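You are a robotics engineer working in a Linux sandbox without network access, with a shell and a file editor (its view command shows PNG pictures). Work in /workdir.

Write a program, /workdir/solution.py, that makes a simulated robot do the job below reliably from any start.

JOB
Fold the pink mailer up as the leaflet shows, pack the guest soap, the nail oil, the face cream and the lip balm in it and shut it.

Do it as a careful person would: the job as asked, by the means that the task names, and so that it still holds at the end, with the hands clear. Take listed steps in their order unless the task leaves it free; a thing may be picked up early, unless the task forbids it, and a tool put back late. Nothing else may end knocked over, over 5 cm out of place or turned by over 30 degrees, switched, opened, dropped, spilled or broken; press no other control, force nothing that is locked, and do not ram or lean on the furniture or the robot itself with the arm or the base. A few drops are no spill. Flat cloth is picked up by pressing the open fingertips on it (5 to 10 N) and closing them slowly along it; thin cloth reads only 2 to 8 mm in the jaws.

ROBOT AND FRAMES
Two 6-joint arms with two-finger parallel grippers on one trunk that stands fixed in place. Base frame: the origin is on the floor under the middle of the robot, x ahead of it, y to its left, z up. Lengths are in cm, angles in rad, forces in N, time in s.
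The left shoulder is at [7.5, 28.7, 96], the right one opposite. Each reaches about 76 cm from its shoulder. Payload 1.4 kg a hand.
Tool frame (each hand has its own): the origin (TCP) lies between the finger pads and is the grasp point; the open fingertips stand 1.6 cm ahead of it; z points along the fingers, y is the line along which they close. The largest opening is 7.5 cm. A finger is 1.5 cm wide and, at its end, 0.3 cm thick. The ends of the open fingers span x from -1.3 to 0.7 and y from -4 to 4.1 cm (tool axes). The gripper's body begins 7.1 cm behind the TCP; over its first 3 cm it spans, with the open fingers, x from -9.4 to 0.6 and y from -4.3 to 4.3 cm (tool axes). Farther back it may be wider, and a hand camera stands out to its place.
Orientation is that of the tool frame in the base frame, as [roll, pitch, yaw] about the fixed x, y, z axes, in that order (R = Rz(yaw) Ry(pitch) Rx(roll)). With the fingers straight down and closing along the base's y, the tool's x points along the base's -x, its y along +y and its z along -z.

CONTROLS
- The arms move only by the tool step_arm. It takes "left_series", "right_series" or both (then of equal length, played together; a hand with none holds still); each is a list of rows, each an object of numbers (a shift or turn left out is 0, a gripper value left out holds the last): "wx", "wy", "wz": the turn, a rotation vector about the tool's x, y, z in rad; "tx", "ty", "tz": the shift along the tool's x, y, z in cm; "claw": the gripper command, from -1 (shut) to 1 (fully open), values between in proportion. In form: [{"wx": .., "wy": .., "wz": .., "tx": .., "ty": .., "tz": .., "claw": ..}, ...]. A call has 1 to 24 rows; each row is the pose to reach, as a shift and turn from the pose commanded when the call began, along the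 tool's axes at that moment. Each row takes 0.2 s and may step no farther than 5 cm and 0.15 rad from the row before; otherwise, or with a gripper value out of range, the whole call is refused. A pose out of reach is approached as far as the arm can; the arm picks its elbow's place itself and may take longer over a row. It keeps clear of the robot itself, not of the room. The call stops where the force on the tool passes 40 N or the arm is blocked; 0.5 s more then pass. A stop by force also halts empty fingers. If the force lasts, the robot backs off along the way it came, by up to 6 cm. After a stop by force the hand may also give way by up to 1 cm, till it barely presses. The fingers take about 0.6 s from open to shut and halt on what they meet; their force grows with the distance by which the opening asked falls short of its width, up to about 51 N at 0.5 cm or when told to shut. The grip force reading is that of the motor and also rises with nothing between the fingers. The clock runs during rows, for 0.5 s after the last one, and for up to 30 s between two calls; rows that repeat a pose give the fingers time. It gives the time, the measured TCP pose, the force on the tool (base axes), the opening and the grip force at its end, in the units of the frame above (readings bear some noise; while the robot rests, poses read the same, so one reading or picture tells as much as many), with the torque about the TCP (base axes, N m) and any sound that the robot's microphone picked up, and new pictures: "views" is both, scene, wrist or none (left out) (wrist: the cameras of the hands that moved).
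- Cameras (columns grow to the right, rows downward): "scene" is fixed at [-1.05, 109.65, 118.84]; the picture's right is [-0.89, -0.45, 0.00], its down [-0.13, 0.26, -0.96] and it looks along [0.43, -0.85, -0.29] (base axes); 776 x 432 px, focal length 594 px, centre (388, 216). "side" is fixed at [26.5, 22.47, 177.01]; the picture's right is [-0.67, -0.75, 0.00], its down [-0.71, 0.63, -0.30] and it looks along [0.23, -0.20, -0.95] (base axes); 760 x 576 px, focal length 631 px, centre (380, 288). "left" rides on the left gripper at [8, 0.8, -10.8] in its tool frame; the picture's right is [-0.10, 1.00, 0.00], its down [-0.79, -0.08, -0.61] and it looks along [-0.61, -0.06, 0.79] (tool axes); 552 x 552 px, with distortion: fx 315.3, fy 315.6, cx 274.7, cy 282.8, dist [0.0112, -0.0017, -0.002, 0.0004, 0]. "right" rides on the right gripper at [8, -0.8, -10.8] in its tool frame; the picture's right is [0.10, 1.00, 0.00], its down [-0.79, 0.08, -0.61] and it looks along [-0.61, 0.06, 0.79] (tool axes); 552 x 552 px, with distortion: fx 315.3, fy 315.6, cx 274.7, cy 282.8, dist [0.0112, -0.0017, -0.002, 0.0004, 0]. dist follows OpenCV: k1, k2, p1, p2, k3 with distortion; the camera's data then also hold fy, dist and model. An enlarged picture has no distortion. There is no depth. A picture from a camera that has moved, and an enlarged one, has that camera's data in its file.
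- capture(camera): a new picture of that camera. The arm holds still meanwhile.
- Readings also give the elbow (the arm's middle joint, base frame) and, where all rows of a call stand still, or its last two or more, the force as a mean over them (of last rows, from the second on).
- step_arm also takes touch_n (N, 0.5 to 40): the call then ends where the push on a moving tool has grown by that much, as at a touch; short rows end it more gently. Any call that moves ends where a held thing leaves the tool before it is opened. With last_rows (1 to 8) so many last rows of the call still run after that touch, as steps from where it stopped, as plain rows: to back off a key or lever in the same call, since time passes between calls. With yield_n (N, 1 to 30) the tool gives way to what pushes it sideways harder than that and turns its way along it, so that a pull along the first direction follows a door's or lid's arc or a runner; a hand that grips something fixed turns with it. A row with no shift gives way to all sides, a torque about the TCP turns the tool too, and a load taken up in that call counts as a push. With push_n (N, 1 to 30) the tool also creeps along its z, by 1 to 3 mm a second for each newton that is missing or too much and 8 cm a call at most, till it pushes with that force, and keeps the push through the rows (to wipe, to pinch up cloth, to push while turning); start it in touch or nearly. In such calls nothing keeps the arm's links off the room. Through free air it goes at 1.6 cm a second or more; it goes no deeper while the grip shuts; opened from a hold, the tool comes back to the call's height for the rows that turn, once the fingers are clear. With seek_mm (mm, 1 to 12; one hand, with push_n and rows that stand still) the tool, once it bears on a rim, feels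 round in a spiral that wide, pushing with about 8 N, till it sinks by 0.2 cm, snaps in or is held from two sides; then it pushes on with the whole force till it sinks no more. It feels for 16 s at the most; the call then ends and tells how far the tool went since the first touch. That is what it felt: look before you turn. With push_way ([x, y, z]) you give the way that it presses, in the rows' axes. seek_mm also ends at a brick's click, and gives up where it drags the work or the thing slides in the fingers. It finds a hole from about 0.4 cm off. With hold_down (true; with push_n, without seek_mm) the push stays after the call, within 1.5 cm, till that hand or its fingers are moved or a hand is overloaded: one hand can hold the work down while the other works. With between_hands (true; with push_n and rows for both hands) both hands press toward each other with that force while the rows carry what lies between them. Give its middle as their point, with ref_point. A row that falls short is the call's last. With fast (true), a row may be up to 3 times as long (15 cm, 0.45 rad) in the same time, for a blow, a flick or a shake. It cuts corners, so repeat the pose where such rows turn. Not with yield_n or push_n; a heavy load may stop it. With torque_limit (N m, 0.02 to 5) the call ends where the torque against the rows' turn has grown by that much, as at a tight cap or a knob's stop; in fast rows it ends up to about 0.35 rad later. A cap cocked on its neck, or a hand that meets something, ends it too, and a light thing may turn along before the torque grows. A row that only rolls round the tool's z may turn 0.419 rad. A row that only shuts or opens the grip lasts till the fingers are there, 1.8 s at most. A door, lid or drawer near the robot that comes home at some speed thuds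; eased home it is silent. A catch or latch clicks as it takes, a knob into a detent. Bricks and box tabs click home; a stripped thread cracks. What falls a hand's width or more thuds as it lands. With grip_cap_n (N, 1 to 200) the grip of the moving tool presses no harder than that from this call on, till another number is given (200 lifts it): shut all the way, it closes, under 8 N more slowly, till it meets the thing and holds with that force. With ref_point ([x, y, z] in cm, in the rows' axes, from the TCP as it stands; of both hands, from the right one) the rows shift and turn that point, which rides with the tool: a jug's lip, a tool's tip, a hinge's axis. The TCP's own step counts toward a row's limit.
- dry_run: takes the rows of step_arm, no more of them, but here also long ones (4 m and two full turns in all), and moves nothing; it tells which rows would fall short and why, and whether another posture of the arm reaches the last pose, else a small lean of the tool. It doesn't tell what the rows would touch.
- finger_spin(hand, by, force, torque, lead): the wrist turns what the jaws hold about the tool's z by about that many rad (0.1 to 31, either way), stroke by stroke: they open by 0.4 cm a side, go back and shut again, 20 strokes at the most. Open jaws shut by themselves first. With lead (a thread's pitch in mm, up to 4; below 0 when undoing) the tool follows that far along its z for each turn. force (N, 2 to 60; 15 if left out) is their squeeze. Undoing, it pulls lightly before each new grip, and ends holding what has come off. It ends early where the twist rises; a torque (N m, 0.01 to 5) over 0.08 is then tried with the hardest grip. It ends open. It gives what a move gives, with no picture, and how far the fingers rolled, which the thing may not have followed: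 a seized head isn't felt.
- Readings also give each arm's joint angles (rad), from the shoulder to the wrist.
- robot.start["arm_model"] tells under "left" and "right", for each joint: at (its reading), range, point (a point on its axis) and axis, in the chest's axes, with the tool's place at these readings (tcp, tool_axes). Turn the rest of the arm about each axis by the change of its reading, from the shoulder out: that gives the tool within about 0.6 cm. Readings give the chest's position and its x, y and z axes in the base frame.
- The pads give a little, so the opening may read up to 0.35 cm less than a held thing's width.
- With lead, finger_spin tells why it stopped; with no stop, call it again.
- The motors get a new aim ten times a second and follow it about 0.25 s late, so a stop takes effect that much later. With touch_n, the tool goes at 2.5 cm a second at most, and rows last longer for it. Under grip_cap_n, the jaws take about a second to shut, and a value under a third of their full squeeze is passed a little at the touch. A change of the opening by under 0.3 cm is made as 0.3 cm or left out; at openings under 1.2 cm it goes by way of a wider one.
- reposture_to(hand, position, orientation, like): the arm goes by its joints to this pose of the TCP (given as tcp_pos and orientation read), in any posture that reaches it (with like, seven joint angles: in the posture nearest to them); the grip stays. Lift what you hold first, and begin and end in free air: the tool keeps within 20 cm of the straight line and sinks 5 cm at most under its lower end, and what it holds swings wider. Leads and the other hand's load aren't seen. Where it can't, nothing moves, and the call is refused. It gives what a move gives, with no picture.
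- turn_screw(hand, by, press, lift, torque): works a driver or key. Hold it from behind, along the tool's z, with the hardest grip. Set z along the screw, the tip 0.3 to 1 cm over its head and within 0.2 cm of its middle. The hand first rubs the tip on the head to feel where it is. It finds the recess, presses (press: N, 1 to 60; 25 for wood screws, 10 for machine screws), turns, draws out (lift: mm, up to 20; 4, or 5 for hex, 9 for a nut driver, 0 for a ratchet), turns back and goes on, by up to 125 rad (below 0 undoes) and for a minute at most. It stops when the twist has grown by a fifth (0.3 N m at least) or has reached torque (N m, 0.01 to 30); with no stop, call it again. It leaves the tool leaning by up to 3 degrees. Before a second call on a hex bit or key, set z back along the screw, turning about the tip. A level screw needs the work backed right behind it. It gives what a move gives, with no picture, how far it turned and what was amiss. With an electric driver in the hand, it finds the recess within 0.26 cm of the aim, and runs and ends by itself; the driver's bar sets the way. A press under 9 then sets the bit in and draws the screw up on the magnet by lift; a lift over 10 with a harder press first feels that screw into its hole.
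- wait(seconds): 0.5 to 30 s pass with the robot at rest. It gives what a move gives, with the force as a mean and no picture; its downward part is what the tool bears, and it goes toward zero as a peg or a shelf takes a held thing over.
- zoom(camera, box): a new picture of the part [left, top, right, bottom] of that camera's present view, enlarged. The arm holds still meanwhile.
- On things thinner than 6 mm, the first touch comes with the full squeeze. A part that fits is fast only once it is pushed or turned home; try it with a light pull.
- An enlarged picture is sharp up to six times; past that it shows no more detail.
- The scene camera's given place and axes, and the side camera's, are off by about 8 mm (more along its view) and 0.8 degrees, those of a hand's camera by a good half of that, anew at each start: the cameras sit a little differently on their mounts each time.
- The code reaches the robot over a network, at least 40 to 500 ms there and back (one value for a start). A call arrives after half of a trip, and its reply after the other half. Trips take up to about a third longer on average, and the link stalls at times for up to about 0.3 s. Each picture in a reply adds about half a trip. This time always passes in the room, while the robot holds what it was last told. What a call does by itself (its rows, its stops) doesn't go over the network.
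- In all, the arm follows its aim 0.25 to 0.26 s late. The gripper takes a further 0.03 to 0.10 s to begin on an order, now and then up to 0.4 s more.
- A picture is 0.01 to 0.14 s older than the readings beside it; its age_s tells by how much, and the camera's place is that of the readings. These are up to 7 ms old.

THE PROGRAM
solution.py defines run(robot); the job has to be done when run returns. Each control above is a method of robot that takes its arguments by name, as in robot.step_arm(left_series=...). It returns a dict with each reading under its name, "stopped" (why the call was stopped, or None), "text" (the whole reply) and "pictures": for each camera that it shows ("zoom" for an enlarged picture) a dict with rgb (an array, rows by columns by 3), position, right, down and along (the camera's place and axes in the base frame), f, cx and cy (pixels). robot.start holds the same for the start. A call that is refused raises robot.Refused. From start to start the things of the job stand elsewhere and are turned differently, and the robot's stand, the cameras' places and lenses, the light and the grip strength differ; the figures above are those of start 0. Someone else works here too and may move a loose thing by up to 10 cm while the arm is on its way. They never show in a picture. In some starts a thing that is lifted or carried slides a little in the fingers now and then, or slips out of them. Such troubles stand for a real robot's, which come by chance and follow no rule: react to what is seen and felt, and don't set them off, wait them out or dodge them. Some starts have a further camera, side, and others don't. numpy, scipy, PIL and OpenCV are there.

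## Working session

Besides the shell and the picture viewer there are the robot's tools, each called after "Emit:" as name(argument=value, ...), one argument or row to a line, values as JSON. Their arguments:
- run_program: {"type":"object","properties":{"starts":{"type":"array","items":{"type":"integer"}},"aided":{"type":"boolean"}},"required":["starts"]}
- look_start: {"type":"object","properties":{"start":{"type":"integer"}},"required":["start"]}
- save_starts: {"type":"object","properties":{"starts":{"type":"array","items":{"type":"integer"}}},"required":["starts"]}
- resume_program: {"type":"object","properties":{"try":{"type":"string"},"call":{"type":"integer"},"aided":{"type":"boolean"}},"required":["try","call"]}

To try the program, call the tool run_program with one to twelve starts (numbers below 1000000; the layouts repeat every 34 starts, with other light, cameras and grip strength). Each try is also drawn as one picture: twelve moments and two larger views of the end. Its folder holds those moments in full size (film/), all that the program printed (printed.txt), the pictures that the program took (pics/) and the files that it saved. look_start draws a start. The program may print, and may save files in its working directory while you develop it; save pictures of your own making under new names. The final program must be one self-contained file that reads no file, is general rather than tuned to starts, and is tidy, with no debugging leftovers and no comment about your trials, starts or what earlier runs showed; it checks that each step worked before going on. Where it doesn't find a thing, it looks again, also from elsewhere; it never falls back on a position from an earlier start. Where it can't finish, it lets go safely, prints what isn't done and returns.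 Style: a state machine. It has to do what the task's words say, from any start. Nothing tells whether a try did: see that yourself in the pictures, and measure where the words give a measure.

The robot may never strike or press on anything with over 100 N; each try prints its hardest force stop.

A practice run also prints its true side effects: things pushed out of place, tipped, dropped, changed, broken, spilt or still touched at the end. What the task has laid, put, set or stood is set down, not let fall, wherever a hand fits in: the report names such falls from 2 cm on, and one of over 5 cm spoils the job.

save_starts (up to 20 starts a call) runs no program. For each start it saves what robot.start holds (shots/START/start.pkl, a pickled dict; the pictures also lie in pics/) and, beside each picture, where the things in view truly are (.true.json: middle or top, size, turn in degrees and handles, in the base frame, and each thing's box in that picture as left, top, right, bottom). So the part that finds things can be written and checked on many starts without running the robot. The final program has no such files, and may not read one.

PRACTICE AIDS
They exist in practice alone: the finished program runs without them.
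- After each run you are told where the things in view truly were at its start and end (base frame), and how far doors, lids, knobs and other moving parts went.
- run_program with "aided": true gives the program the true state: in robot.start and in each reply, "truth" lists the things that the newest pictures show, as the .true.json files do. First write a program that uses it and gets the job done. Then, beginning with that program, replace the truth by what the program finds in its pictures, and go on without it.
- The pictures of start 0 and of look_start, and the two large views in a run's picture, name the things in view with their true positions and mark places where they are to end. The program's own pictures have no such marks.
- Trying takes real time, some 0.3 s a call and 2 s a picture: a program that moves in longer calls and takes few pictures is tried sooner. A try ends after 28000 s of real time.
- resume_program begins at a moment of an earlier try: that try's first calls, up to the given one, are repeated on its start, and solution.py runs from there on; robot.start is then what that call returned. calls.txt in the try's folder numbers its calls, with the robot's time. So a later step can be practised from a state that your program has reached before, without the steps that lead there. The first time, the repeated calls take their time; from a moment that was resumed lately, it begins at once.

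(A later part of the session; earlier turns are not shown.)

```bash
cd /workdir && cat src/c_vision.py src/d_room.py
```

```text
# ---------------------------------------------------------------- seeing

def disc(radius):
    return cv2.getStructuringElement(cv2.MORPH_ELLIPSE, (2 * radius + 1, 2 * radius + 1))


def grown(mask, radius):
    return cv2.dilate(mask.astype(np.uint8), disc(radius)) > 0


def opened(mask, radius):
    return cv2.morphologyEx(mask.astype(np.uint8), cv2.MORPH_OPEN, disc(radius)) > 0


def sample(image, pixels, outside=0.0):
    """Reads an image between its pixels."""
    return ndimage.map_coordinates(image, [pixels[..., 1], pixels[..., 0]], np.float32, order=1, cval=outside)


def tints(rgb):
    """Red against green, blue against green, and brightness."""
    smooth = cv2.GaussianBlur(rgb.astype(np.float32), (0, 0), 1.0) + 2
    return np.log(smooth[..., 0] / smooth[..., 1]), np.log(smooth[..., 2] / smooth[..., 1]), smooth.mean(2)


class WhiteBalance:
    """Takes a camera's colour cast from the grey table, which fills most of its pictures."""

    def __init__(self):
        self.counts = np.zeros((30, 50))

    def correct(self, rgb):
        red, blue, light = tints(rgb)
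        lit = (light > 90) & (light < 235)
        self.counts += np.histogram2d(red[lit], blue[lit], self.counts.shape, [[-0.17, 0.13], [-0.25, 0.25]])[0]
        i, j = np.unravel_index(cv2.GaussianBlur(self.counts, (0, 0), 1.5).argmax(), self.counts.shape)
        return rgb * np.exp([0.165 - 0.01 * i, 0, 0.245 - 0.01 * j]).astype(np.float32)


class View:
    """A hand camera's picture, without distortion and colour cast, and the camera's true pose."""

    def __init__(self, picture, balance, hand, q, way, pose, robot_balls):
        self.hand, self.q, self.way, self.pose = hand, q, way, pose
        self.focal = picture['f']
        self.centre = np.array([picture['cx'], picture['cy']]) - 0.5
        lens = np.array([[self.focal, 0, self.centre[0]], [0, picture.get('fy', self.focal), self.centre[1]], [0, 0, 1]])
        plain = lens.copy()
        plain[1, 1] = self.focal
        rgb = cv2.undistort(np.ascontiguousarray(picture['rgb']), lens, np.array(picture.get('dist', np.zeros(5))), None, plain)
        self.rgb = balance.correct(rgb)
        red, blue, light = tints(self.rgb)
        robot = np.zeros(light.shape, np.uint8)
        for pixel, depth, radius in zip(*self.project(robot_balls[:, :3]), robot_balls[:, 3]):
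            if depth > 3:
                cv2.circle(robot, tuple(int(c) for c in pixel), int(self.focal * radius / depth), 1, -1)
        self.pink = (red > 0.12) & (blue > -0.1) & (blue < 0.75 * red) & (light > np.where(robot, 65, 30))
        self.wood = (red > 0.06) & (blue < -0.17) & (light > 60)
        self.hidden = grown((opened((light < 80) & ~self.pink, 4) | (rgb.max(2) == 0) | (robot > 0)) & ~self.pink, 3)

    def project(self, points):
        local = (points - self.pose[:3, 3]) @ self.pose[:3, :3]
        return local[..., :2] / np.maximum(local[..., 2:], 0.01) * self.focal + self.centre, local[..., 2]

    def on_level(self, pixels, height):
        """Where the rays through these pixels meet a level plane."""
        rays = np.c_[(pixels - self.centre) / self.focal, np.ones(len(pixels))] @ self.pose[:3, :3].T
        return self.pose[:3, 3] + rays * (height - self.pose[2, 3]) / np.minimum(rays[:, 2:], -1e-3)

    def from_above(self, image, outside=0.0):
        """The image laid on the table's grid."""
        return sample(image, self.project(GRID)[0], outside)


GRID = np.stack(np.meshgrid(np.arange(0.0, 105), np.arange(-70.0, 85), [TABLE], indexing='ij'), -1)[:, :, 0]


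def find_flat_blank(views):
    """The place of the flat blank that fits the pink in the views best, and the share of it that is seen."""
    pink = sum(view.from_above(view.pink) for view in views)
    seen = sum(1 - view.from_above(view.hidden, 1.0) for view in views)
    evidence = np.pad((2 * pink - seen) / np.maximum(seen, 1), 29).astype(np.float32)
    patch = np.stack(np.meshgrid(np.arange(-29.0, 30), np.arange(-29.0, 30), [0.0], indexing='ij'), -1)[:, :, 0]
    best = (-1.0, None)
    for yaw in np.arange(-180, 180, 3) * DEG:
        shape = (panel_at(patch @ turn(EZ, yaw)[:3, :3]) != 255).astype(np.float32)
        score = cv2.matchTemplate(evidence, shape, cv2.TM_CCORR) / shape.sum()
        cell = np.unravel_index(score.argmax(), score.shape)
        if score[cell] > best[0]:
            best = (score[cell], np.array([*GRID[cell][:2], yaw]))
    return best[1], best[0]


def card_hits(frames, eye, points):
    """For each panel, at which fraction of the way from the eye to each point the ray meets it; inf if not."""
    back = inv(frames)
    start, end = apply(back, eye[None]), apply(back, points)
    fraction = start[..., 2] / (start[..., 2] - end[..., 2] + 1e-9)
    meets = panel_at(start + fraction[..., None] * (end - start)) == np.arange(len(frames))[:, None]
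    return np.where(meets & (fraction > 0), fraction, np.inf)


class Edges:
    """The points of the mailer's edges that a view should show."""

    def __init__(self, mailer, view):
        self.frames = mailer.frames()
        eye = view.pose[:3, 3]
        frames = self.frames[RIM_PANEL]
        point = apply(frames, RIM_POINT[:, None])[:, 0]
        outward, normal = np.einsum('nij,nj->ni', frames[:, :3, :3], RIM_OUT), frames[:, :3, 2]
        across = unit(np.cross(point - eye, np.cross(normal, outward)))
        across *= np.sign((across * outward).sum(1))[:, None]
        point = point + CARD / 2 * np.sign((across * normal).sum(1))[:, None] * normal
        pixel, depth = view.project(point)
        shown = (depth > 3) & (sample(view.hidden, pixel, 1.0) < 0.01)
        point, across, pixel, depth, panel, cut = (a[shown] for a in (point, across, pixel, depth, RIM_PANEL, RIM_CUT))
        reach = np.linalg.norm(point - eye, axis=1)
        inside = card_hits(self.frames, eye, point - 0.12 * across)
        inside[panel, np.arange(len(panel))] = np.inf
        beside = card_hits(self.frames, eye, point + across * (4.5 * depth / view.focal)[:, None])
        outline, behind = np.isinf(beside.min(0)), self.frames[beside.argmin(0)]
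        stands_out = (np.abs(((point - behind[:, :3, 3]) * behind[:, :3, 2]).sum(1)) > 0.6) & (beside.min(0) > 1)
        shown = ((inside.min(0) - 1) * reach > -0.3) & (outline | stands_out)
        self.point, self.across, self.pixel, self.panel, self.outline = (
            a[shown] for a in (point, across, pixel, panel, outline))
        step = (view.project(self.point + 0.01 * self.across)[0] - self.pixel) / 0.01
        self.scale, self.normal = np.linalg.norm(step, axis=1), unit(step)

    def profiles(self, image, offsets, outside=0.0):
        return sample(image, self.pixel[:, None] + offsets[:, None] * self.normal[:, None], outside)

    def search(self, view, reach):
        """How many pixels outward each edge truly lies, and which of them were found."""
        rows = np.arange(len(self.pixel))
        if reach > 4:
            offsets = np.arange(-reach - 4.0, reach + 5)
            pink = self.profiles(view.pink, offsets)
            bare = 1 - pink - 3 * self.profiles(view.hidden, offsets, 1.0)
            n = len(offsets)
            step = sum(pink[:, 4 - k:n - 4 - k] + bare[:, 4 + k:n - 4 + k] for k in range(1, 5)) / 8
            best = (step - 0.15 * np.abs(offsets[4:-4]) / reach).argmax(1)
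            return offsets[4:-4][best], self.outline & (step[rows, best] > 0.8)
        offsets = np.arange(-reach - 2, reach + 2.01, 0.25)
        red, green, blue = (ndimage.gaussian_filter1d(self.profiles(view.rgb[..., k], offsets), 2.5) for k in range(3))
        red, green, blue = (c[:, :-8] - c[:, 8:] for c in (red, green, blue))
        step = np.where(self.outline[:, None], np.hypot(red - green, blue - green), np.abs(red + green + blue) / 3)
        weight = np.maximum(step - 0.7 * step.max(1, keepdims=True), 1e-9)
        found = (weight * offsets[4:-4]).sum(1) / weight.sum(1)
        return found, (step.max(1) > 8) & (np.abs(found) < reach)

    def slopes(self, mailer, view):
        """How the edges move in the picture with the mailer's place, its creases and the camera's pose."""
        pull = self.across * self.scale[:, None]
        moment = np.cross(self.point, pull)
        axes = np.einsum('nij,nj->ni', self.frames[:, :3, :3], CREASE_AXIS)
        pivots = apply(self.frames, CREASE_AT[:, None])[:, 0]
        by_crease = (moment @ axes.T - pull @ np.cross(axes, pivots).T) * MOVES_WITH[self.panel]
        by_place = np.c_[pull[:, :2], np.cross(self.point - mailer.pose[:3, 3], pull)[:, 2]]
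        by_camera = -np.c_[pull @ view.pose[:3, :3], np.cross(self.point - view.pose[:3, 3], pull) @ view.pose[:3, :3]]
        return np.c_[by_place, by_crease], by_camera


def locate_camera(mailer, view):
    """The camera's pose in the frame of a mailer of known shape and its information matrix, or None."""
    for reach in (40, 30, 20, 14, 8, 5, 3, 3, 3):
        edges = Edges(mailer, view)
        miss, found = edges.search(view, reach)
        if found.sum() < 50:
            return None
        miss, slopes = miss[found], edges.slopes(mailer, view)[1][found]
        noise = reach / 3 if reach > 4 else 0.5
        damping = np.diag([1, 1, 1, 100, 100, 100]) * (1 if reach > 10 else 0.01)
        change = np.zeros(6)
        for _ in range(4):
            weighted = slopes.T / (noise**2 + (miss - slopes @ change)**2)
            information = weighted @ slopes
            change = np.linalg.solve(information + damping, weighted @ miss)
        view.pose = view.pose @ nudge(change)
    if (np.abs(miss - slopes @ change) < 0.8).sum() < 0.7 * len(found):
        return None
    return inv(mailer.pose) @ view.pose, information


class Calibration:
    """Fits the errors of both arms to views of the flat blank, which may lie elsewhere from view to view."""

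    def __init__(self, models):
        self.models = models
        self.views, self.poses, self.weights, self.spots = [], [], [], []
        self.places = []

    def add(self, view, moved=False):
        """Takes in a view; tells whether it showed the blank well enough."""
        place, share = find_flat_blank([view])
        located = locate_camera(Mailer(place), view) if share > 0.3 else None
        if located is None:
            view.pose = self.models[view.hand].camera(view.q, view.way)
            return False
        scatter = 9 * inv(located[1]) + np.diag([0.03] * 3 + [0.1 * DEG] * 3)**2
        self.views.append(view)
        self.poses.append(located[0])
        self.weights.append(inv(np.linalg.cholesky(scatter)))
        self.spots.append(self.spots[-1] + moved if self.spots else 0)
        best = self._fit(np.array(self.spots))
        if best[0] > 60 + 12 * len(self.views):
            order = np.arange(len(self.spots))
            splits = [self._fit(self.spots + (order >= k)) for k in order[1:] if self.spots[k] == self.spots[k - 1]]
            best = min([best] + [fit for fit in splits if fit[0] < 0.6 * best[0]], key=lambda fit: fit[0])
        self.misfit, self.spots, self.places, errors = best
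        for model, found in zip(self.models.values(), errors):
            model.errors = found
        for seen in self.views:
            seen.pose = self.models[seen.hand].camera(seen.q, seen.way)
        return True

    def count(self, hand):
        return sum(view.hand == hand for view in self.views)

    def _fit(self, spots):
        poses, weights = np.array(self.poses), np.array(self.weights)
        q, way = np.array([v.q for v in self.views]), np.array([v.way for v in self.views])
        own = [np.array([v.hand == hand for v in self.views]) for hand in self.models]

        def unpack(x):
            return ArmModel.USUAL + ArmModel.SPREAD * x[:72].reshape(2, 36), x[72:].reshape(-1, 3)

        def cameras(errors):
            result = np.zeros_like(poses)
            for model, rows, guess in zip(self.models.values(), own, errors):
                result[rows] = model.camera(q[rows], way[rows], guess)
            return result

        def misses(x):
            errors, places = unpack(x)
            six = as_six(inv(on_table(places)[spots] @ poses) @ cameras(errors))
            return np.r_[np.einsum('nij,nj->ni', weights, six).ravel(), x[:72]]

        blanks = cameras([ArmModel.USUAL] * 2) @ inv(poses)
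        firsts = blanks[np.searchsorted(spots, np.arange(spots[-1] + 1))]
        x = np.r_[np.zeros(72), np.c_[firsts[:, :2, 3], np.arctan2(firsts[:, 1, 0], firsts[:, 0, 0])].ravel()]
        for _ in range(3):
            miss = misses(x)
            slopes = np.array([misses(x + step) - miss for step in 1e-5 * np.eye(len(x))]).T / 1e-5
            x = x - np.linalg.lstsq(slopes, miss, rcond=None)[0]
        errors, places = unpack(x)
        return (misses(x)**2).sum(), [int(spot) for spot in spots], places, errors


# ---------------------------------------------------------------- keeping clear

def _hand_balls():
    """Balls that cover a hand: x, y, z and radius in the tool frame, and the finger (-1, 0, 1) that carries each."""
    finger = ((0.15, 0.15, (0.45, -0.45)), (1.0, 0.25, (0.35, -1.1)), (2.0, 0.35, (0.25, -0.75, -1.75)),
              (3.0, 0.52, (0.1, -1.1, -2.3)), (4.0, 0.75, (-0.15, -1.5, -2.95)), (5.5, 1.1, (-0.5, -2.5, -4.5)),
              (7.0, 1.4, (-0.8, -3.2, -5.6, -8.0)))
    balls = [(x, side * radius, TIP - back, radius, side) for back, radius, xs in finger for x in xs for side in (-1, 1)]
    balls += [(x, y, -8.3, 1.7, 0) for x in (-1, -4.4, -7.8) for y in (-2.9, 0, 2.9)]
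    balls += [(-4.4, 0, -12, 3.4, 0), (-4.4, 0, -16.6, 4.0, 0), (8.7, 0, -11.7, 2.0, 0), (5.5, 0, -11.5, 1.2, 0),
              (2.5, 0, -11.5, 1.2, 0)]
    return np.array(balls)


HAND_BALLS = _hand_balls()
FOREARM_BALLS = np.array([(24.5, 0, 6, 4), (19, 0, 6, 3.5), (14, 0, 6, 3.5), (9, 0, 6, 3.5), (4, 0, 4, 4), (0, 0, 0, 5)])
UPPER_BALLS = np.array([(0, 0, 0, 6.5), (0, 0, 7, 5), (0, 0, 13, 4.5), (0, 0, 19, 4.5)])
BALL_RADII = np.r_[HAND_BALLS[:, 3], FOREARM_BALLS[:, 3], UPPER_BALLS[:, 3]]
BEHIND_TIP = np.r_[TIP - HAND_BALLS[:, 2], [30] * len(FOREARM_BALLS), [60] * len(UPPER_BALLS)]


def arm_balls(model, q, opening):
    """The middles of the balls that cover an arm."""
    links = model.links(q)
    local = HAND_BALLS[:, :3] + np.asarray(opening, float)[..., None, None] / 2 * HAND_BALLS[:, 4:] * EY
    return np.concatenate([apply(links[5], local), apply(links[2], FOREARM_BALLS[:, :3]),
                           apply(links[1], UPPER_BALLS[:, :3])], -2)


def gap_between(balls, others):
    """The smallest gap between two arms, for each step of a path."""
    distance = np.linalg.norm(balls[..., :, None, :] - others[..., None, :, :], axis=-1)
    return (distance - BALL_RADII[:, None] - BALL_RADII).min((-1, -2))


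def grid_cells(points):
    cell = np.clip(np.round(np.nan_to_num(points[..., :2]) - GRID[0, 0, :2]), 0, np.array(GRID.shape[:2]) - 1).astype(int)
    return cell[..., 0], cell[..., 1]


class Room:
    """What stands on and around the table, as heights over its grid."""

    def __init__(self):
        self.free = np.zeros(GRID.shape[:2], bool)
        self.set_heights(np.where(GRID[..., 0] > 64, 30.0, 3.5))

    def set_heights(self, heights):
        self.heights = np.where(GRID[..., 0] < 13, 16.0, heights).astype(np.float32)
        self.near = np.array([cv2.dilate(self.heights, disc(radius)) for radius in range(1, 8)])

    def gaps(self, balls):
        """How far each ball is above what lies under it."""
        return balls[..., 2] - BALL_RADII - TABLE - self.near[(np.ceil(BALL_RADII).astype(int), *grid_cells(balls))]

    def survey(self, views, mailer):
        """Maps the bare table, its front edge and the board from views of the flat blank and its surroundings."""
        blank = panel_at(apply(inv(mailer.pose), GRID)) != 255
        beside = grown(blank, 2) & ~blank
        table, wood = np.zeros((2, *blank.shape))
        for view in views:
            red, blue, light = tints(view.rgb)
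            even = ndimage.gaussian_gradient_magnitude(np.log(light), 1.2) < 0.018
            patches, count = ndimage.label(opened((np.abs(red) < 0.09) & (np.abs(blue) < 0.11) & even & ~view.hidden, 2))
            pixels = view.project(GRID)[0]
            patches = ndimage.map_coordinates(patches, [pixels[..., 1], pixels[..., 0]], order=0)
            table += (patches > 0) & (np.bincount(patches[beside], minlength=count + 1) > 8)[patches]
            wood += view.from_above(view.wood)
        rows = np.flatnonzero((table > 0).any(0))
        ys, nearest = GRID[0, rows, 1], GRID[(table[:, rows] > 0).argmax(0), 0, 0]
        slopes, starts = np.meshgrid(np.arange(-0.35, 0.35, 0.005), np.arange(12, 45, 0.25))
        behind = nearest - starts[..., None] - slopes[..., None] * ys
        best = ((np.abs(behind) < 0.7).sum(-1) - (behind < -1).sum(-1)).argmax()
        self.depth = GRID[..., 0] - starts.flat[best] - slopes.flat[best] * GRID[..., 1] + 1.0
        self.free = ~grown(~grown((table > 0) | blank, 2), 2) & (self.depth > 0)
        self.free |= grown(self.free, 2) & (self.depth > 0) & (self.depth < 3) & (wood < 0.5)
        low = self.free | (self.depth < 28) | grown(ndimage.binary_fill_holes(grown(opened(wood > 0.5, 1), 1)), 3)
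        heights = np.minimum(3.5 + 2 * ndimage.distance_transform_edt(~low), 30)
        self.set_heights(np.where(self.depth < 0, -5, np.where(self.free, 0, heights)))
```

```bash
cd /workdir && cat src/e_rig.py dev/dbg.py dev/f1.py dev/off.py
```

```text
# ---------------------------------------------------------------- moving

class Arm:
    """One arm's model and what it was last told."""

    def __init__(self, hand, start):
        self.hand = hand
        self.read(start)
        picture = start['pictures'][hand]
        camera = shift(*picture['position'])
        camera[:3, :3] = Rotation.from_matrix(np.array([picture[k] for k in ('right', 'down', 'along')]).T).as_matrix()
        self.model = ArmModel(hand, inv(tool_pose(hand, self.q)) @ camera)
        self.balance = WhiteBalance()
        self.lags = [np.array([0.25, 0.84, 0.49, 0.55, 0.46, 0.44]) * DEG]
        self.opening = self.jaws
        self.forget_aim()

    def read(self, reply):
        pose = shift(*reply[f'{self.hand}_tcp_pos'])
        pose[:3, :3] = Rotation.from_euler('xyz', reply[f'{self.hand}_orientation']).as_matrix()
        self.q = joint_angles(self.hand, pose)
        if np.isnan(self.q).any():
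            self.q = np.delete(reply[f'{self.hand}_joint angles'], 2)
        self.jaws = reply[f'{self.hand}_opening']

    def forget_aim(self):
        self.aim, self.told, self.way = self.q, self.q, np.zeros(6)

    @property
    def pose(self):
        return self.model.tool(self.q, self.way)

    @property
    def aimed_pose(self):
        return self.model.tool(self.aim)

    def balls(self):
        return arm_balls(self.model, self.q, self.jaws)

    def orders(self, path):
        """The angles to ask for along a path: each joint is led by as much as its friction holds it back."""
        lead = np.median(self.lags, 0) - self.model.errors[ArmModel.BACKLASH]
        orders = []
        for q in path:
            self.way = np.where(np.abs(q - self.aim) > 2e-4, np.sign(q - self.aim), self.way)
            self.aim = q
            orders.append(np.clip(q + lead * self.way, JOINT_LOW + 0.01, JOINT_HIGH - 0.01))
        return np.array(orders)


def strides(poses):
    """The shift and the turn from each pose to the next."""
    six = as_six(inv(poses[:-1]) @ poses[1:])
    return np.linalg.norm(six[:, :3], axis=1), np.linalg.norm(six[:, 3:], axis=1)


def subdivided(rows, counts):
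    """The rows after the first, with each step cut into so many equal ones."""
    return np.concatenate([np.linspace(a, b, int(n) + 1)[1:] for a, b, n in zip(rows[:-1], rows[1:], counts)])


class Rig:
    """Moves the arms along true poses and takes views."""

    def __init__(self, robot):
        self.robot = robot
        self.arms = {hand: Arm(hand, robot.start) for hand in SIDE}
        self.room = Room()
        self.random = np.random.default_rng(0)
        self.reply = robot.start

    def note(self, reply):
        self.reply = reply
        for arm in self.arms.values():
            arm.read(reply)

    def view(self, hand, picture=None):
        arm = self.arms[hand]
        picture = picture or self.robot.capture(camera=hand)['pictures'][hand]
        balls = np.r_[np.c_[arm.balls(), BALL_RADII + 0.35][BEHIND_TIP < 10],
                      np.c_[self.arms[OTHER[hand]].balls(), BALL_RADII + 0.5]]
        return View(picture, arm.balance, hand, arm.q, arm.way, arm.model.camera(arm.q, arm.way), balls)

    def wait(self, seconds):
        self.note(self.robot.wait(seconds=float(seconds)))

    def play(self, paths):
        """Runs paths of rows (six joint angles and the opening), one for each hand that moves."""
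        length = max(len(path) for path in paths.values())
        orders, counts = {}, np.ones(length)
        for hand, path in paths.items():
            arm = self.arms[hand]
            path = np.asarray(path)[np.minimum(np.arange(length), len(path) - 1)]
            if joint_room(path[:, :6]).min() < -0.03:
                raise Trouble(f'the {hand} arm cannot reach')
            orders[hand] = np.r_[[[*arm.told, arm.opening]], np.c_[arm.orders(path[:, :6]), path[:, 6]]]
            far, turned = strides(tool_pose(hand, orders[hand][:, :6]))
            counts = np.maximum(counts, np.ceil(np.maximum(far / 4.6, turned / 0.14)))
        orders = {hand: subdivided(rows, counts) for hand, rows in orders.items()}
        for first in range(0, int(counts.sum()), 24):
            series = {}
            for hand, rows in orders.items():
                arm, rows = self.arms[hand], rows[first:first + 24]
                steps = as_six(inv(tool_pose(hand, arm.told)) @ tool_pose(hand, rows[:, :6]))
                claws = np.clip(2 * rows[:, 6] / WIDE - 1, -1, 1)
                series[f'{hand}_series'] = [dict(zip(('tx', 'ty', 'tz', 'wx', 'wy', 'wz', 'claw'), map(float, row)))
                                            for row in np.c_[steps, claws]]
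                arm.told, arm.opening = rows[-1, :6], rows[-1, 6]
            self.note(self.robot.step_arm(**series))
            if self.reply['stopped']:
                for hand in orders:
                    self.arms[hand].forget_aim()
                raise Trouble(f'a move was stopped: {self.reply["stopped"]}')

    def clearance(self, hand, q, opening, card=None):
        """For each posture, the smallest gap to the room, the other arm and the card."""
        balls = arm_balls(self.arms[hand].model, q, opening)
        gap = np.minimum(self.room.gaps(balls).min(-1), gap_between(balls, self.arms[OTHER[hand]].balls()) - 1.5)
        if card is not None:
            gap = np.minimum(gap, (card.query(balls, distance_upper_bound=12)[0] - BALL_RADII).min(-1))
        return gap

    def route(self, hand, goal, opening, mailer=None, margin=1.5):
        """A path of joint angles through free air to the goal."""
        arm = self.arms[hand]
        card = None if mailer is None else cKDTree(mailer.points())
        ends = np.array([arm.aim, goal])
        end_poses, end_gaps = arm.model.tool(ends), self.clearance(hand, ends, opening, card)
        best, shortest = None, np.inf
        for attempt in range(1500):
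            stops = ends
            if attempt:
                size = min(0.3 + attempt / 60, 1.6)
                moves = size * (self.random.normal(0, 6, (2, 3)) + [-5, 3 * SIDE[hand], 8])
                vias = arm.model.joints(shift(*moves.T) @ end_poses)
                vias = vias + self.random.uniform(0, 0.4) * (vias[::-1] - vias) * self.random.integers(0, 2, (2, 1))
                if np.isnan(vias).any():
                    continue
                stops = np.r_[ends[:1], np.clip(vias, JOINT_LOW + 0.06, JOINT_HIGH - 0.06), ends[1:]]
            fine = np.r_[stops[:1], subdivided(stops, [12] * (len(stops) - 1))]
            far, turned = strides(tool_pose(hand, fine))
            time = np.r_[0, np.cumsum(np.maximum(far / 3.0, turned / 0.11) + 1e-6)]
            if time[-1] < shortest:
                ticks = np.linspace(0, time[-1], 2 * int(np.ceil(time[-1])) + 1)
                path = np.array([np.interp(ticks, time, column) for column in fine.T]).T
                needed = np.minimum(margin, np.minimum(end_gaps[0] + 0.3 * ticks, end_gaps[1] + 0.3 * ticks[::-1]) - 0.3)
                if (self.clearance(hand, path, opening, card) >= needed).all():
                    best, shortest, found_at = path[2::2], time[-1], attempt if best is None else found_at
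            if best is not None and (attempt == 0 or attempt > found_at + 25):
                return best
        if best is None:
            raise Trouble(f'the {hand} arm finds no free way')
        return best

    def travel(self, hand, goal, opening=None, mailer=None, margin=1.5):
        opening = self.arms[hand].opening if opening is None else opening
        path = self.route(hand, goal, opening, mailer, margin)
        path = np.r_[path, path[-1:]]
        self.play({hand: np.c_[path, np.full(len(path), opening)]})

    def viewpoints(self, hand, target, distances, mailer=None, margin=4.0, count=1500):
        """Free postures from which the hand's camera sees the target over the fingers."""
        model = self.arms[hand].model
        bearing = np.arctan2(target[1] - 30 * SIDE[hand], target[0] - 6)
        pitch, lean, roll = self.random.uniform([-60, -40, -100], [25, 40, 100], (count, 3)).T * DEG
        tools = turn(EZ, bearing) @ turn(EY, pitch) @ turn(EX, lean) @ turn(EZ, roll) @ DOWN
        sight = self.random.uniform(*distances, (count, 1)) * unit(np.array([0, -0.25, 1]))
        aimed = apply(tools @ model.camera_mount, sight[:, None])[:, 0]
        q = model.joints(shift(*(target - aimed).T) @ tools)
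        q = q[joint_room(q) > 0.08]
        return q[self.clearance(hand, q, WIDE, None if mailer is None else cKDTree(mailer.points())) > margin]

import pickle
np.set_printoptions(precision=2, suppress=True, linewidth=200)
class Spy:
    """counts calls, keeps truth"""
    def __init__(s, robot): s.r=robot; s.start=robot.start; s.n=0; s.truth=robot.start.get('truth'); s.Refused=robot.Refused; s.t=0
    def __getattr__(s, k):
        f=getattr(s.r,k)
        def g(**kw):
            s.n+=1; r=f(**kw)
            if r.get('pictures'): s.truth=r.get('truth')
            s.t=r.get('time_s',s.t)
            for l in r['text'].split('\n'):
                if any(w in l.lower() for w in ('sound','heard','click','thud','short')): print('   [call',s.n,']',l[:200])
            return r
        return g
_view=Rig.view
def _saving_view(self, hand, picture=None):
    picture = picture or self.robot.capture(camera=hand)['pictures'][hand]
    v=_view(self,hand,picture); p=dict(picture); p['rgb']=cv2.imencode('.png',p['rgb'])[1]
    if not getattr(self.robot,'twin',0) == 1:
        pickle.dump(dict(pic=p,hand=hand,q=v.q,way=v.way,pose=v.pose,own=self.arms[hand].balls(),other=self.arms[OTHER[hand]].balls(),counts=self.arms[hand].balance.counts,truth=self.robot.truth,jaws=self.arms[hand].jaws),open(f'view{self.robot.n:03d}{hand[0]}.pkl','wb'))
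    return v
Rig.view=_saving_view
Spy.twin=0
def true_place(truth):
    T={t['name']:t for t in truth or []}
    if 'pink mailer' not in T: return None
    m=T['pink mailer']; A=[];B=[]
    for n,p in (('front wall',(-5.68,0)),('back wall',(5.68,0)),('right outer wall',(0,-9.33)),('left outer wall',(0,9.33))):
        if 'pink mailer '+n in T: A.append(complex(*p)); B.append(complex(*T['pink mailer '+n]['pivot'][:2]))
    if len(A)<2: return np.array([*m['centre'][:2],wrap((m['yaw']+90)*DEG)])
    A=np.array(A+[0]);B=np.array(B+[complex(*m['centre'][:2])]); yaw=np.angle(((B-B.mean())*np.conj(A-A.mean())).sum()); c=B.mean()-A.mean()*np.exp(1j*yaw)
    return np.array([c.real,c.imag,yaw])
TN={'front wall':'front','back wall':'back','lid':'lid','tuck flap':'tuck'}
for _s in SIDE: TN.update({f'{_s} front ear':f'{_s} front ear',f'{_s} back ear':f'{_s} back ear',f'{_s} outer wall':f'{_s} outer',f'{_s} wall top':f'{_s} top',f'{_s} inner wall':f'{_s} inner',f'{_s} lid wing':f'{_s} wing'})
def true_angles(truth): return {TN[t['name'][12:]]:t['now'] for t in truth or [] if 'now' in t and t['name'][12:] in TN}
def brief(d): return ' '.join(f"{''.join(w[0] for w in k.split()) if ' ' in k else k}={v:.0f}" for k,v in d.items() if abs(v)>=1)
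def pp(p): return 'None' if p is None else f'({p[0]:.2f} {p[1]:.2f} {p[2]/DEG:.1f})'
def zoom(robot, cam, P, size):
    if not hasattr(zoom,'c'): zoom.c={}
    if cam not in zoom.c: zoom.c[cam]=robot.start['pictures'].get(cam) or robot.capture(camera=cam)['pictures'][cam]
    c=zoom.c[cam]; Q=np.array([c['right'],c['down'],c['along']])@(np.array(P)-c['position'])
    x,y=c['f']*Q[0]/Q[2]+c['cx'],c['f']*Q[1]/Q[2]+c['cy']; H,W=c['rgb'].shape[:2]
    w=c['f']*size/Q[2]/2; hh=w*H/W; x=min(max(x,w),W-w); y=min(max(y,hh),H-hh)
    return robot.zoom(camera=cam,box=[int(x-w),int(y-hh),int(x+w),int(y+hh)])

def calibrate(rig, cal, hand, count):
    arm=rig.arms[hand]; views=[]
    target=apply(on_table(cal.places[-1]),np.array([[5.,0,0]]))[0]
    for far in (32,38,45,55,70):
        q=rig.viewpoints(hand,target,(far-10,far))
        if len(q)>200: break
    chosen=[arm.aim]
    for k in range(count):
        d=np.linalg.norm((q[:,None]-np.array(chosen))*[1,1,1,1,1,.6],axis=2).min(1); chosen.append(q[d.argmax()])
    chosen=chosen[1:]; print(hand,'far',far,len(q))
    while chosen:
        g=chosen.pop(int(np.argmin([np.abs(c-arm.aim).max() for c in chosen])))
        rig.travel(hand,g,WIDE,margin=3); arm.lags.append((arm.told-arm.q)*arm.way)
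        v=rig.view(hand); ok=cal.add(v); views.append(v)
        print(' ',ok,round(cal.misfit),pp(cal.places[-1]),'track',(arm.pose-arm.aimed_pose)[:3,3])
    print(hand,'lags',np.median(arm.lags,0)/DEG,np.std(arm.lags,0)/DEG,'\n z',(arm.model.errors-ArmModel.USUAL)/ArmModel.SPREAD)
    return views
def line(rig,hand,T,opening,step=.5):
    arm=rig.arms[hand]; A=arm.aimed_pose; s=as_six(inv(A)@T); n=int(max(1,np.ceil(np.linalg.norm(s[:3])/step),np.ceil(np.linalg.norm(s[3:])/.05/step)))
    q=arm.model.joints(np.array([A@nudge(s*k/n) for k in range(1,n+1)])); rig.play({hand:np.c_[q,np.full(n,opening)]})
def run(robot):
    robot=Spy(robot); rig=Rig(robot); cal=Calibration({h:a.model for h,a in rig.arms.items()})
    print('true',pp(true_place(robot.truth)))
    print(cal.add(rig.view('left',robot.start['pictures']['left']))); rig.view('right',robot.start['pictures']['right'])
    home={h:np.array([0,.0,1.5,1.3,np.pi/2,0]) for h in SIDE}
    rig.travel('right',home['right'])
    calibrate(rig,cal,'left',8)
    for t in ((55,-15),(66,18),(48,52),(30,22)):
        t=np.array([*t,TABLE]); q=rig.viewpoints('left',t,(35,60)); c=rig.arms['left'].model.camera(q)[:,:3,3]
        rig.travel('left',q[np.argmax(unit(c-t)[:,2]+c[:,2]/100-.1*np.abs(q-rig.arms['left'].aim).max(1))],margin=3); print('survey',cal.add(rig.view('left')),round(cal.misfit))
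    rig.travel('left',home['left']+[-.5,0,0,0,0,0])
    calibrate(rig,cal,'right',9)
    rig.room.set_heights(np.where(GRID[...,0]>64,30.,np.where(GRID[...,1]<0,3.5,0)))
    B=on_table(cal.places[-1])
    for hand in ('right','left'):
        arm=rig.arms[hand]; c=B[:3,3]; b=np.arctan2(c[1]-30*SIDE[hand],c[0]-6)
        for tilt in (20,30,40,50):
            P=lambda z: shift(c[0],c[1],TABLE+CARD+z)@turn(EZ,b)@turn(EY,-tilt*DEG)@DOWN@shift(-.6,0,-TIP)
            if min(joint_room(arm.model.joints(P(z))) for z in (6,-3))>.05: break
        else: print('no reach'); rig.travel(hand,home[hand]); continue
        rig.travel(hand,arm.model.joints(P(6)),0); line(rig,hand,P(1),0,1); out=[]
        for z in (.5,0,-.5,-1,-2):
            line(rig,hand,P(z),0); out.append((arm.pose-P(0))[:3,3])
        print('touch',hand,tilt,*out); rig.view(hand); line(rig,hand,P(6),0,1)
        if hand=='right': rig.travel(hand,home[hand])
    arm=rig.arms['left']; v0=rig.viewpoints('left',B[:3,3],(28,34))[0]
    P=lambda z,a=0,dx=0: shift(c[0]+dx,c[1],TABLE+CARD+z)@turn(EZ,b+a*DEG)@turn(EY,-(tilt-10)*DEG)@DOWN@shift(-.6,0,-TIP)
    line(rig,'left',P(3),WIDE,1); line(rig,'left',P(-1.2),WIDE); line(rig,'left',P(-1.2,0,-4),WIDE); print((arm.pose-arm.aimed_pose)[:3,3]); line(rig,'left',P(-1.2,20,-4),WIDE,1); line(rig,'left',P(5,20,-4),WIDE)
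    rig.travel('left',v0); cal.add(rig.view('left'),True); print('slid',pp(cal.places[-1]-cal.places[-2]),'true',pp(true_place(robot.truth)),'est',pp(cal.places[-1]),robot.t)
    pickle.dump({h:a.model.errors for h,a in rig.arms.items()},open('errors.pkl','wb'))
import glob,sys,time
for f in sorted(glob.glob('/workdir/src/[a-e]_*.py'))+['/workdir/dev/dbg.py']: exec(open(f).read())
def load_view(f,bal=None):
    d=pickle.load(open(f,'rb')); p=dict(d['pic']); p['rgb']=cv2.imdecode(p['rgb'],-1); b=WhiteBalance(); b.counts=d['counts'].copy()
    o=d['other']; own=d['own'] if 'own' in d else apply(d['pose']@inv(MODELS[d['hand']].camera(d['q'])),arm_balls(MODELS[d['hand']],d['q'],d['jaws']))
    v=View(p,b,d['hand'],d['q'],d['way'],d['pose'],np.r_[np.c_[own,BALL_RADII+.35][BEHIND_TIP<10],np.c_[o,BALL_RADII[:len(o)]+.5]]); v.d=d; v.name=f.split('/')[-1][4:-4]; return v
def load_views(run,pat='*'): return [load_view(f) for f in sorted(glob.glob(f'/workdir/runs/{run}/view{pat}.pkl'))]
def models(n=0):
    st=pickle.load(open(f'/workdir/shots/{n}/start.pkl','rb')); return {h:Arm(h,st).model for h in SIDE}
def sheet(ims,cols,name='sheet'):
    ims=[np.clip(i,0,255).astype(np.uint8) for i in ims]; ims+= [0*ims[0]]*(-len(ims)%cols)
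    cv2.imwrite(f'/workdir/pics/{name}.png',np.vstack([np.hstack(ims[i:i+cols]) for i in range(0,len(ims),cols)])[...,::-1])
def overlay(v,m,k=1):
    im=cv2.resize(np.clip(v.rgb,0,255).astype(np.uint8),None,fx=k,fy=k); e=Edges(m,v)
    for p,o in zip(e.pixel,e.outline): cv2.circle(im,tuple(np.round(((p+.5)*k-.5)*8).astype(int).tolist()),6,(0,255,0) if o else (0,0,255),-1,cv2.LINE_AA,3)
    return im
MODELS=models()
```

```bash
cd /workdir && cat dev/twin.py dev/fake.py dev/sheet.py; ls runs pics | head -80
```

```text
"""My own rough physics stand-in (for designing moves). usage: exec after solution.py"""
import mujoco, os, sys, pickle, copy
sys.path.insert(0,'/workdir/dev'); from cam import true_things
def _v(a): return ' '.join(f'{x/100:.5f}' for x in np.ravel(a))
KP=[80,80,80,20,15,10]; KD=[5,5,5,1.2,1,.6]; DB=np.array([.25,.84,.49,.55,.46,.44])*DEG
PAR=dict(K=.42,rho=.045,mu_f=1.0,mu_t=.7,mu_c=.5,neg=-100,k0=.54,k1=.65)
PAR.update(eval('dict('+os.environ.get('PAR','')+')'))
def twin_xml(T,edge):
    prof=[(0,-.6,.3),(2,-2.1,.7),(4,-3.7,1.5),(5,-4.8,2.),(6,-6.5,2.5),(7,-9.4,2.8)]; asset=''
    for sg in (1,-1):
        for k,(a,b) in enumerate(((0,1),(1,3),(3,5))):
            asset+=f'<mesh name="f{sg}{k}" vertex="{_v([(x,sg*y,TIP-d) for d,x0,t in (prof[a],prof[b]) for x in (x0,.6) for y in (0,t)])}"/>'
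    arms='';act='';eq=''
    for h,s in SIDE.items():
        J=lambda j,ax,ref=0: f'<joint name="{h}{j}" axis="{ax}" ref="{ref}" damping="{KD[j]}" armature=".02" frictionloss="{DB[j]*KP[j]}" solimpfriction=".999 .999 .001" solreffriction=".004 1"/>'
        G=lambda a,m=.3,c='.25 .25 .25': f'<geom {a} mass="{m}" rgba="{c} 1" contype="{2 if s>0 else 4}" conaffinity="{5 if s>0 else 3}" friction="{PAR["mu_f"]} .005 .0001" priority="2"/>'
        fing=''.join(f'<body gravcomp="1"><joint name="{h}f{sg}" type="slide" axis="0 {sg} 0" damping="150" armature=".5"/>'+''.join(G(f'type="mesh" mesh="f{sg}{k}"',.02) for k in range(3))+'</body>' for sg in (1,-1))
        arms+=f'''<body pos="{_v([6,30*s,96])}" gravcomp="1">{J(0,f"0 0 {-s}")}{G('size=".04"')}<body pos=".02 0 0" gravcomp="1">{J(1,"0 1 0")}{G('type="capsule" size=".03" fromto="0 0 0 0 0 .264"',1.2,'.9 .9 .9')}
<body pos="0 0 .264" gravcomp="1">{J(2,"0 1 0",np.pi/2)}{G('type="capsule" size=".028" fromto=".03 0 .06 .245 0 .06"',.85,'.9 .9 .9')}<body pos=".245 0 .06" gravcomp="1">{J(3,"0 1 0",np.pi/2)}{G('type="capsule" size=".033" fromto="0 0 0 0 0 -.074"',.45)}
<body pos="0 0 -.074" gravcomp="1">{J(4,f"{s} 0 0",np.pi/2)}{J(5,f"0 0 {s}")}{G('type="capsule" size=".03" fromto="0 0 0 0 0 -.05"',.5)}<body name="{h}" pos="-.044 0 -.1663" quat="0 0 1 0" gravcomp="1">
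{G('type="box" pos="-.044 0 -.078" size=".05 .043 .022"',.3)}{G('type="capsule" size=".006" fromto="0 0 -.12 .085 0 -.125"',.01)}{G(f'type="box" pos=".09 {.008*s} -.122" size=".008 .008 .008"',.01)}{fing}</body></body></body></body></body></body>'''
        act+=''.join(f'<position joint="{h}{j}" kp="{KP[j]}"/>' for j in range(6))+''.join(f'<position joint="{h}f{sg}" kp="20000" forcerange="-50 50"/>' for sg in (1,-1))
        eq+=f'<joint joint1="{h}f1" joint2="{h}f-1" solref=".003 1" solimp=".99 .999 .001"/>'
    def panel(i):
        nonlocal asset
        o=OUTLINES[i]; n=NAMES[i]; parts=[o]
        if 'inner' in n: parts=[o[[0,1,2,-1]],o[3:7],o[7:11]]
        if n=='base':
            R=lambda a,b,c,d: np.array([(a,c,0),(b,c,0),(b,d,0),(a,d,0)])
            parts=[R(-5.68,5.68,-8.43,8.43)]+[R(a,b,s*c,s*d) for s in (1,-1) for a,b,c,d in ((-5.68,5.68,8.9,9.33),(-5.68,-4.13,8.43,8.9),(-1.78,1.78,8.43,8.9),(4.13,5.68,8.43,8.9))]
        g=''
        for k,p in enumerate(parts):
            p=p-CREASE_AT[i]; c=f'density="{PAR["rho"]*5000}" rgba=".85 .65 .7 1" friction="{PAR["mu_c"]} .005 .0001"'
            if n in ('base','front','back','lid') or 'outer' in n or 'top' in n: g+=f'<geom type="box" pos="{_v((p.max(0)+p.min(0))/2)}" size="{_v((p.max(0)-p.min(0))/2+EZ*.1)}" {c}/>'
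            else: asset+=f'<mesh name="p{i}_{k}" vertex="{_v(np.r_[p+EZ*.1,p-EZ*.1])}"/>'; g+=f'<geom type="mesh" mesh="p{i}_{k}" {c}/>'
        L=np.ptp((o[np.abs((o-CREASE_AT[i])@np.cross(CREASE_AXIS[i],EZ))<.01] if i else o)@CREASE_AXIS[i])/100*PAR['K']
        j=f'<joint name="c{i}" axis="{_v(CREASE_AXIS[i])}" stiffness="{L}" damping="{L*.06}" armature="2e-5" range="{PAR["neg"]*DEG} {178*DEG}"/>' if i else '<freejoint name="box"/>'
        return f'<body name="p{i}" pos="{_v(CREASE_AT[i]-CREASE_AT[max(PARENT[i],0)])}">{j}{g}'+''.join(panel(k) for k in range(len(NAMES)) if PARENT[k]==i)+'</body>'
    box=panel(0); items=''; C=[]
    for n,c in (('guest soap','.55 .8 .62'),('nail oil','.5 .62 .9'),('face cream','.85 .85 .85'),('lip balm','.55 .4 .1')):
        t=T[n]; s=np.array(t['size'])/2; C.append(t['centre'])
        items+=f'<body name="{n}" pos="{_v(t["centre"])}" euler="0 0 {t["yaw"]*DEG}"><freejoint/><geom condim="4" mass=".03" rgba="{c} 1" '+(f'type="box" size="{_v(s)}"' if s[0]!=s[1] else f'type="cylinder" size="{_v(s[1:])}"')+'/></body>'
    C=np.mean(C,0); a=-np.arctan(edge[1])
    return f'''<mujoco><compiler angle="radian"/><option timestep=".002" integrator="implicitfast" cone="elliptic" impratio="5"/><default><geom solref=".004 1" solimp=".98 .999 .0005"/></default><asset>{asset}</asset><worldbody>
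<geom type="box" pos="{_v([edge[0]+38*np.cos(a),38*np.sin(a),72])}" euler="0 0 {a}" size=".38 .66 .02" rgba=".62 .62 .62 1" friction="{PAR['mu_t']} .005 .0001" priority="1"/>
<geom type="box" pos="{_v([C[0],C[1],74.3])}" euler="0 0 {t['yaw']*DEG}" size=".085 .1 .003" rgba=".8 .66 .45 1"/><geom type="plane" size="5 5 1" rgba=".7 .55 .35 1"/>{arms}{box}{items}</worldbody><actuator>{act}</actuator><equality>{eq}</equality></mujoco>'''
class Twin:
    class Refused(Exception): pass
    twin=1; truth=None
    def __init__(s,n,edge=None):
        s.st=pickle.load(open(f'/workdir/shots/{n}/start.pkl','rb')); T=true_things(n); s.n=0; s.film=[]; s.maxf=0
        s.rooms=pickle.load(open('/workdir/dev/rooms.pkl','rb')); dp=s.rooms[n]['depth']; s.room=s.rooms[n]
        s.m=m=mujoco.MjModel.from_xml_string(twin_xml(T,(-dp[0,70],dp[0,70]-dp[0,71]))); s.d=d=mujoco.MjData(m)
        s.qa={h:m.joint(h+'0').qposadr[0] for h in SIDE}; s.ca=m.joint('c1').qposadr[0]; s.ci=np.array([m.joint(f'c{i}').qposadr[0] for i in range(1,17)]); s.cmd={}; s.claw={}; s.mount={}
        for k,h in enumerate(SIDE):
            a=Arm(h,s.st); s.mount[h]=a.model.camera_mount; d.qpos[s.qa[h]:][:8]=d.ctrl[8*k:][:8]=[*a.q,.0375,.0375]; s.cmd[h]=tool_pose(h,a.q); s.claw[h]=1
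        t=T['pink mailer']; s.put(Mailer([*t['centre'][:2],(t['yaw']+90)*DEG])); s.start=dict(s.st,**s.rep()); s.every=None
    def put(s,ml):
        a=s.m.joint('box').qposadr[0]; p=ml.place; s.d.qpos[a:a+7]=[p[0]/100,p[1]/100,.741,np.cos(p[2]/2),0,0,np.sin(p[2]/2)]
        s.d.qpos[s.ci]=s.m.qpos_spring[s.ci]=ml.angles[1:]; mujoco.mj_forward(s.m,s.d)
    def mailer(s):
        b=s.d.body('p0'); ml=Mailer([*b.xpos[:2]*100,np.arctan2(b.xmat[3],b.xmat[0])],np.r_[0,s.d.qpos[s.ci]]); ml.tilt=np.arccos(min(1,b.xmat[8]))/DEG; return ml
    def rep(s):
        r=dict(stopped=None,text='',time_s=s.d.time); s.t=s.d.time
        for h in SIDE:
            q=s.d.qpos[s.qa[h]:][:8]; T=tool_pose(h,q[:6])
            r.update({h+'_tcp_pos':T[:3,3],h+'_orientation':Rotation.from_matrix(T[:3,:3]).as_euler('xyz'),h+'_opening':max(0,q[6:].sum()*100),h+'_joint angles':np.insert(q[:6],2,0)})
        return r
    def tick(s):
        for k,h in enumerate(SIDE):
            c=s.d.ctrl[8*k+6:][:2]; c+=np.clip(((s.claw[h]+1)*.01875 if s.claw[h]>-1 else -.002)-c,-.00125,.00125)
        mujoco.mj_step(s.m,s.d,10); th=s.d.qpos[s.ci]; p=s.m.qpos_spring[s.ci]; y=12*DEG
        up=np.maximum(th-y,0); lo=PAR['k0']*up; p=np.where(th>y,np.maximum(p,lo),p); p=p+np.where(th>y,np.maximum(PAR['k1']*up-p,0),0)*.02/7
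        s.m.qpos_spring[s.ci]=np.minimum(p,th+PAR.get('rev',25)*DEG)
        if s.every and s.d.time>=s.next: s.next=s.d.time+s.every; s.snap()
    def step_arm(s,**kw):
        s.n+=1; S={h:kw[h+'_series'] for h in SIDE if h+'_series' in kw}; T0=dict(s.cmd)
        for i in range(len(list(S.values())[0])):
            a=s.d.ctrl.copy(); b=a.copy()
            for k,h in enumerate(SIDE):
                if h in S: r=S[h][i]; s.cmd[h]=T0[h]@nudge([r[c] for c in 'tx ty tz wx wy wz'.split()]); b[8*k:][:6]=joint_angles(h,s.cmd[h]); s.claw[h]=r['claw']
            for j in range(10): s.d.ctrl+=(b-a)/10; s.tick()
        for j in range(25): s.tick()
        return s.rep()
    def wait(s,seconds):
        s.n+=1
        for j in range(int(seconds*50)): s.tick()
        return s.rep()
    def render(s,C,W,H,f,cx,cy):
        X=np.stack(np.meshgrid(np.arange(W)+.5-cx,np.arange(H)+.5-cy,[f]),-1).reshape(-1,3); r=unit(X)@C[:3,:3].T; g=np.zeros(len(r),np.int32); t=np.zeros(len(r)); N=np.zeros(3*len(r))
        mujoco.mj_multiRay(s.m,s.d,C[:3,3]/100,r.ravel(),None,1,-1,g,t,N,len(r),5.); N=N.reshape(-1,3)
        return np.clip(s.m.geom_rgba[g,:3]*(.76+.26*N@unit(np.array([-.5,.3,.8])))[:,None]*255*(g>=0)[:,None],0,255).astype(np.uint8).reshape(H,W,3)
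    def roll(s,every,eye=(-40,25,25),at=(0,0,5),size=40):
        s.every=every; s.next=s.d.time; B=s.mailer().pose; e,a=apply(B,np.array([np.add(at,eye),at],float)); z=unit(a-e); x=unit(np.cross(z,EZ)); s.C=shift(*e); s.C[:3,:3]=np.c_[x,np.cross(z,x),z]; s.f=280*np.linalg.norm(a-e)/size
    def snap(s):
        im=s.render(s.C,280,210,s.f,140,105); ml=s.mailer(); w=brief({n:ml[n] for n in NAMES[1:] if abs(ml[n])>3}).split()
        for k,l in enumerate([f'{s.d.time:.1f} tilt {ml.tilt:.0f}']+[' '.join(w[i:i+5]) for i in range(0,len(w),5)]): cv2.putText(im,l,(2,10+10*k),0,.33,(255,255,0),1,cv2.LINE_AA)
        s.film.append(im)
    def save(s,cols=5,most=15):
        if not s.film: return
        ims=[s.film[i] for i in np.unique(np.linspace(0,len(s.film)-1,most).round().astype(int))]; ims+=[0*ims[0]]*(-len(ims)%cols)
        cv2.imwrite('/workdir/pics/sheet.png',np.vstack([np.hstack(ims[i:i+cols]) for i in range(0,len(ims),cols)])[...,::-1])
    def capture(s,camera):
        s.n+=1; p=dict(s.st['pictures'][camera]); p['dist']=np.zeros(5); p['fy']=p['f']
        p['rgb']=s.render(tool_pose(camera,s.d.qpos[s.qa[camera]:][:6])@s.mount[camera],552,552,p['f'],p['cx'],p['cy']); return dict(s.rep(),pictures={camera:p})
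    def say(s,tag=''):
        ml=s.mailer(); print(f'{s.d.time:6.1f} {tag} {pp(ml.place)} tilt {ml.tilt:.0f}',brief({n:ml[n] for n in NAMES[1:]}))
def twin_rig(n):
    tw=Twin(n); rig=Rig(tw); rig.room.__dict__.update(tw.room); rig.room.set_heights(rig.room.heights)
    for a in rig.arms.values(): a.model.errors[:]=0
    return tw,rig
"""kinematic stand-in to catch bugs: flat blank drawn with fillPoly"""
import pickle,sys,os
exec(open('/workdir/solution.py').read())
sys.path.insert(0,'/workdir/dev'); from cam import true_things
class Fake:
    class Refused(Exception): pass
    def __init__(s,n):
        s.start=pickle.load(open(f'/workdir/shots/{n}/start.pkl','rb')); s.a={h:Arm(h,s.start) for h in SIDE}; s.T={h:tool_pose(h,a.q) for h,a in s.a.items()}
        m=true_things(n)['pink mailer']; s.m=Mailer([*m['centre'][:2],(m['yaw']+90)*DEG]); s.t=0
        for h in SIDE: s.start['pictures'][h]=s.capture(h)['pictures'][h]
    def rep(s):
        r=dict(stopped=None,text='',time_s=s.t)
        for h,T in s.T.items(): r.update({h+'_tcp_pos':T[:3,3],h+'_orientation':Rotation.from_matrix(T[:3,:3]).as_euler('xyz'),h+'_opening':7.5})
        return r
    def step_arm(s,**k):
        for h in SIDE:
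            if h+'_series' in k: r=k[h+'_series'][-1]; s.T[h]=s.T[h]@nudge([r[c] for c in 'tx ty tz wx wy wz'.split()]); s.t+=.2*len(k[h+'_series'])+.5
        return s.rep()
    def capture(s,camera):
        p=dict(s.start['pictures'][camera]); p['dist']=np.zeros(5); C=s.T[camera]@s.a[camera].model.camera_mount
        X=np.stack(np.meshgrid(np.arange(552.),np.arange(552.)),-1).reshape(-1,2); d=np.c_[(X+.5-[p['cx'],p['cy']])/[p['f'],p['fy']],np.ones(len(X))]@C[:3,:3].T
        P=C[:3,3]+d*(TABLE+.15-C[2,3])/np.minimum(d[:,2:],-1e-3); k=panel_at(apply(inv(s.m.pose),P))!=255
        p['rgb']=np.where(k[:,None],[195,153,163],[160,160,160]).astype(np.uint8).reshape(552,552,3)
        return dict(s.rep(),pictures={camera:p})
os.makedirs('/tmp/fake',exist_ok=True); os.chdir('/tmp/fake'); Spy.twin=1
run(Fake(int(sys.argv[1])))
import sys, glob
from PIL import Image, ImageDraw
run=sorted(glob.glob('/workdir/runs/*'))[-1] if sys.argv[1]=='last' else glob.glob(f'/workdir/runs/{sys.argv[1]}*')[0]
pat=sys.argv[2]; cols=int(sys.argv[3]); w=int(sys.argv[4])
fs=sorted(glob.glob(f'{run}/pics/*{pat}.png'))
if len(sys.argv)>5: fs=eval('fs['+sys.argv[5]+']')
ims=[Image.open(f).convert('RGB') for f in fs]
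h=max(int(i.size[1]*w/i.size[0]) for i in ims)
W=Image.new('RGB',(w*cols,h*((len(ims)+cols-1)//cols)))
for k,(f,i) in enumerate(zip(fs,ims)):
    i=i.resize((w,int(i.size[1]*w/i.size[0])),Image.LANCZOS); ImageDraw.Draw(i).text((3,3),f.split('/')[-1][:-4],fill='yellow'); W.paste(i,((k%cols)*w,(k//cols)*h))
W.save('/workdir/pics/sheet.png'); print(run,len(ims))
pics:
grip.png
grip2.png
leaf.png
rect.png
sheet.png
sides_a.png
sides_b.png

runs:
002_start0
004_start0
005_start0
006_start15
007_start15
008_start15
009_start15
010_start15
011_start12
011_start15
011_start4
012_start12
012_start15
012_start18
012_start20
012_start4
012_start5
```

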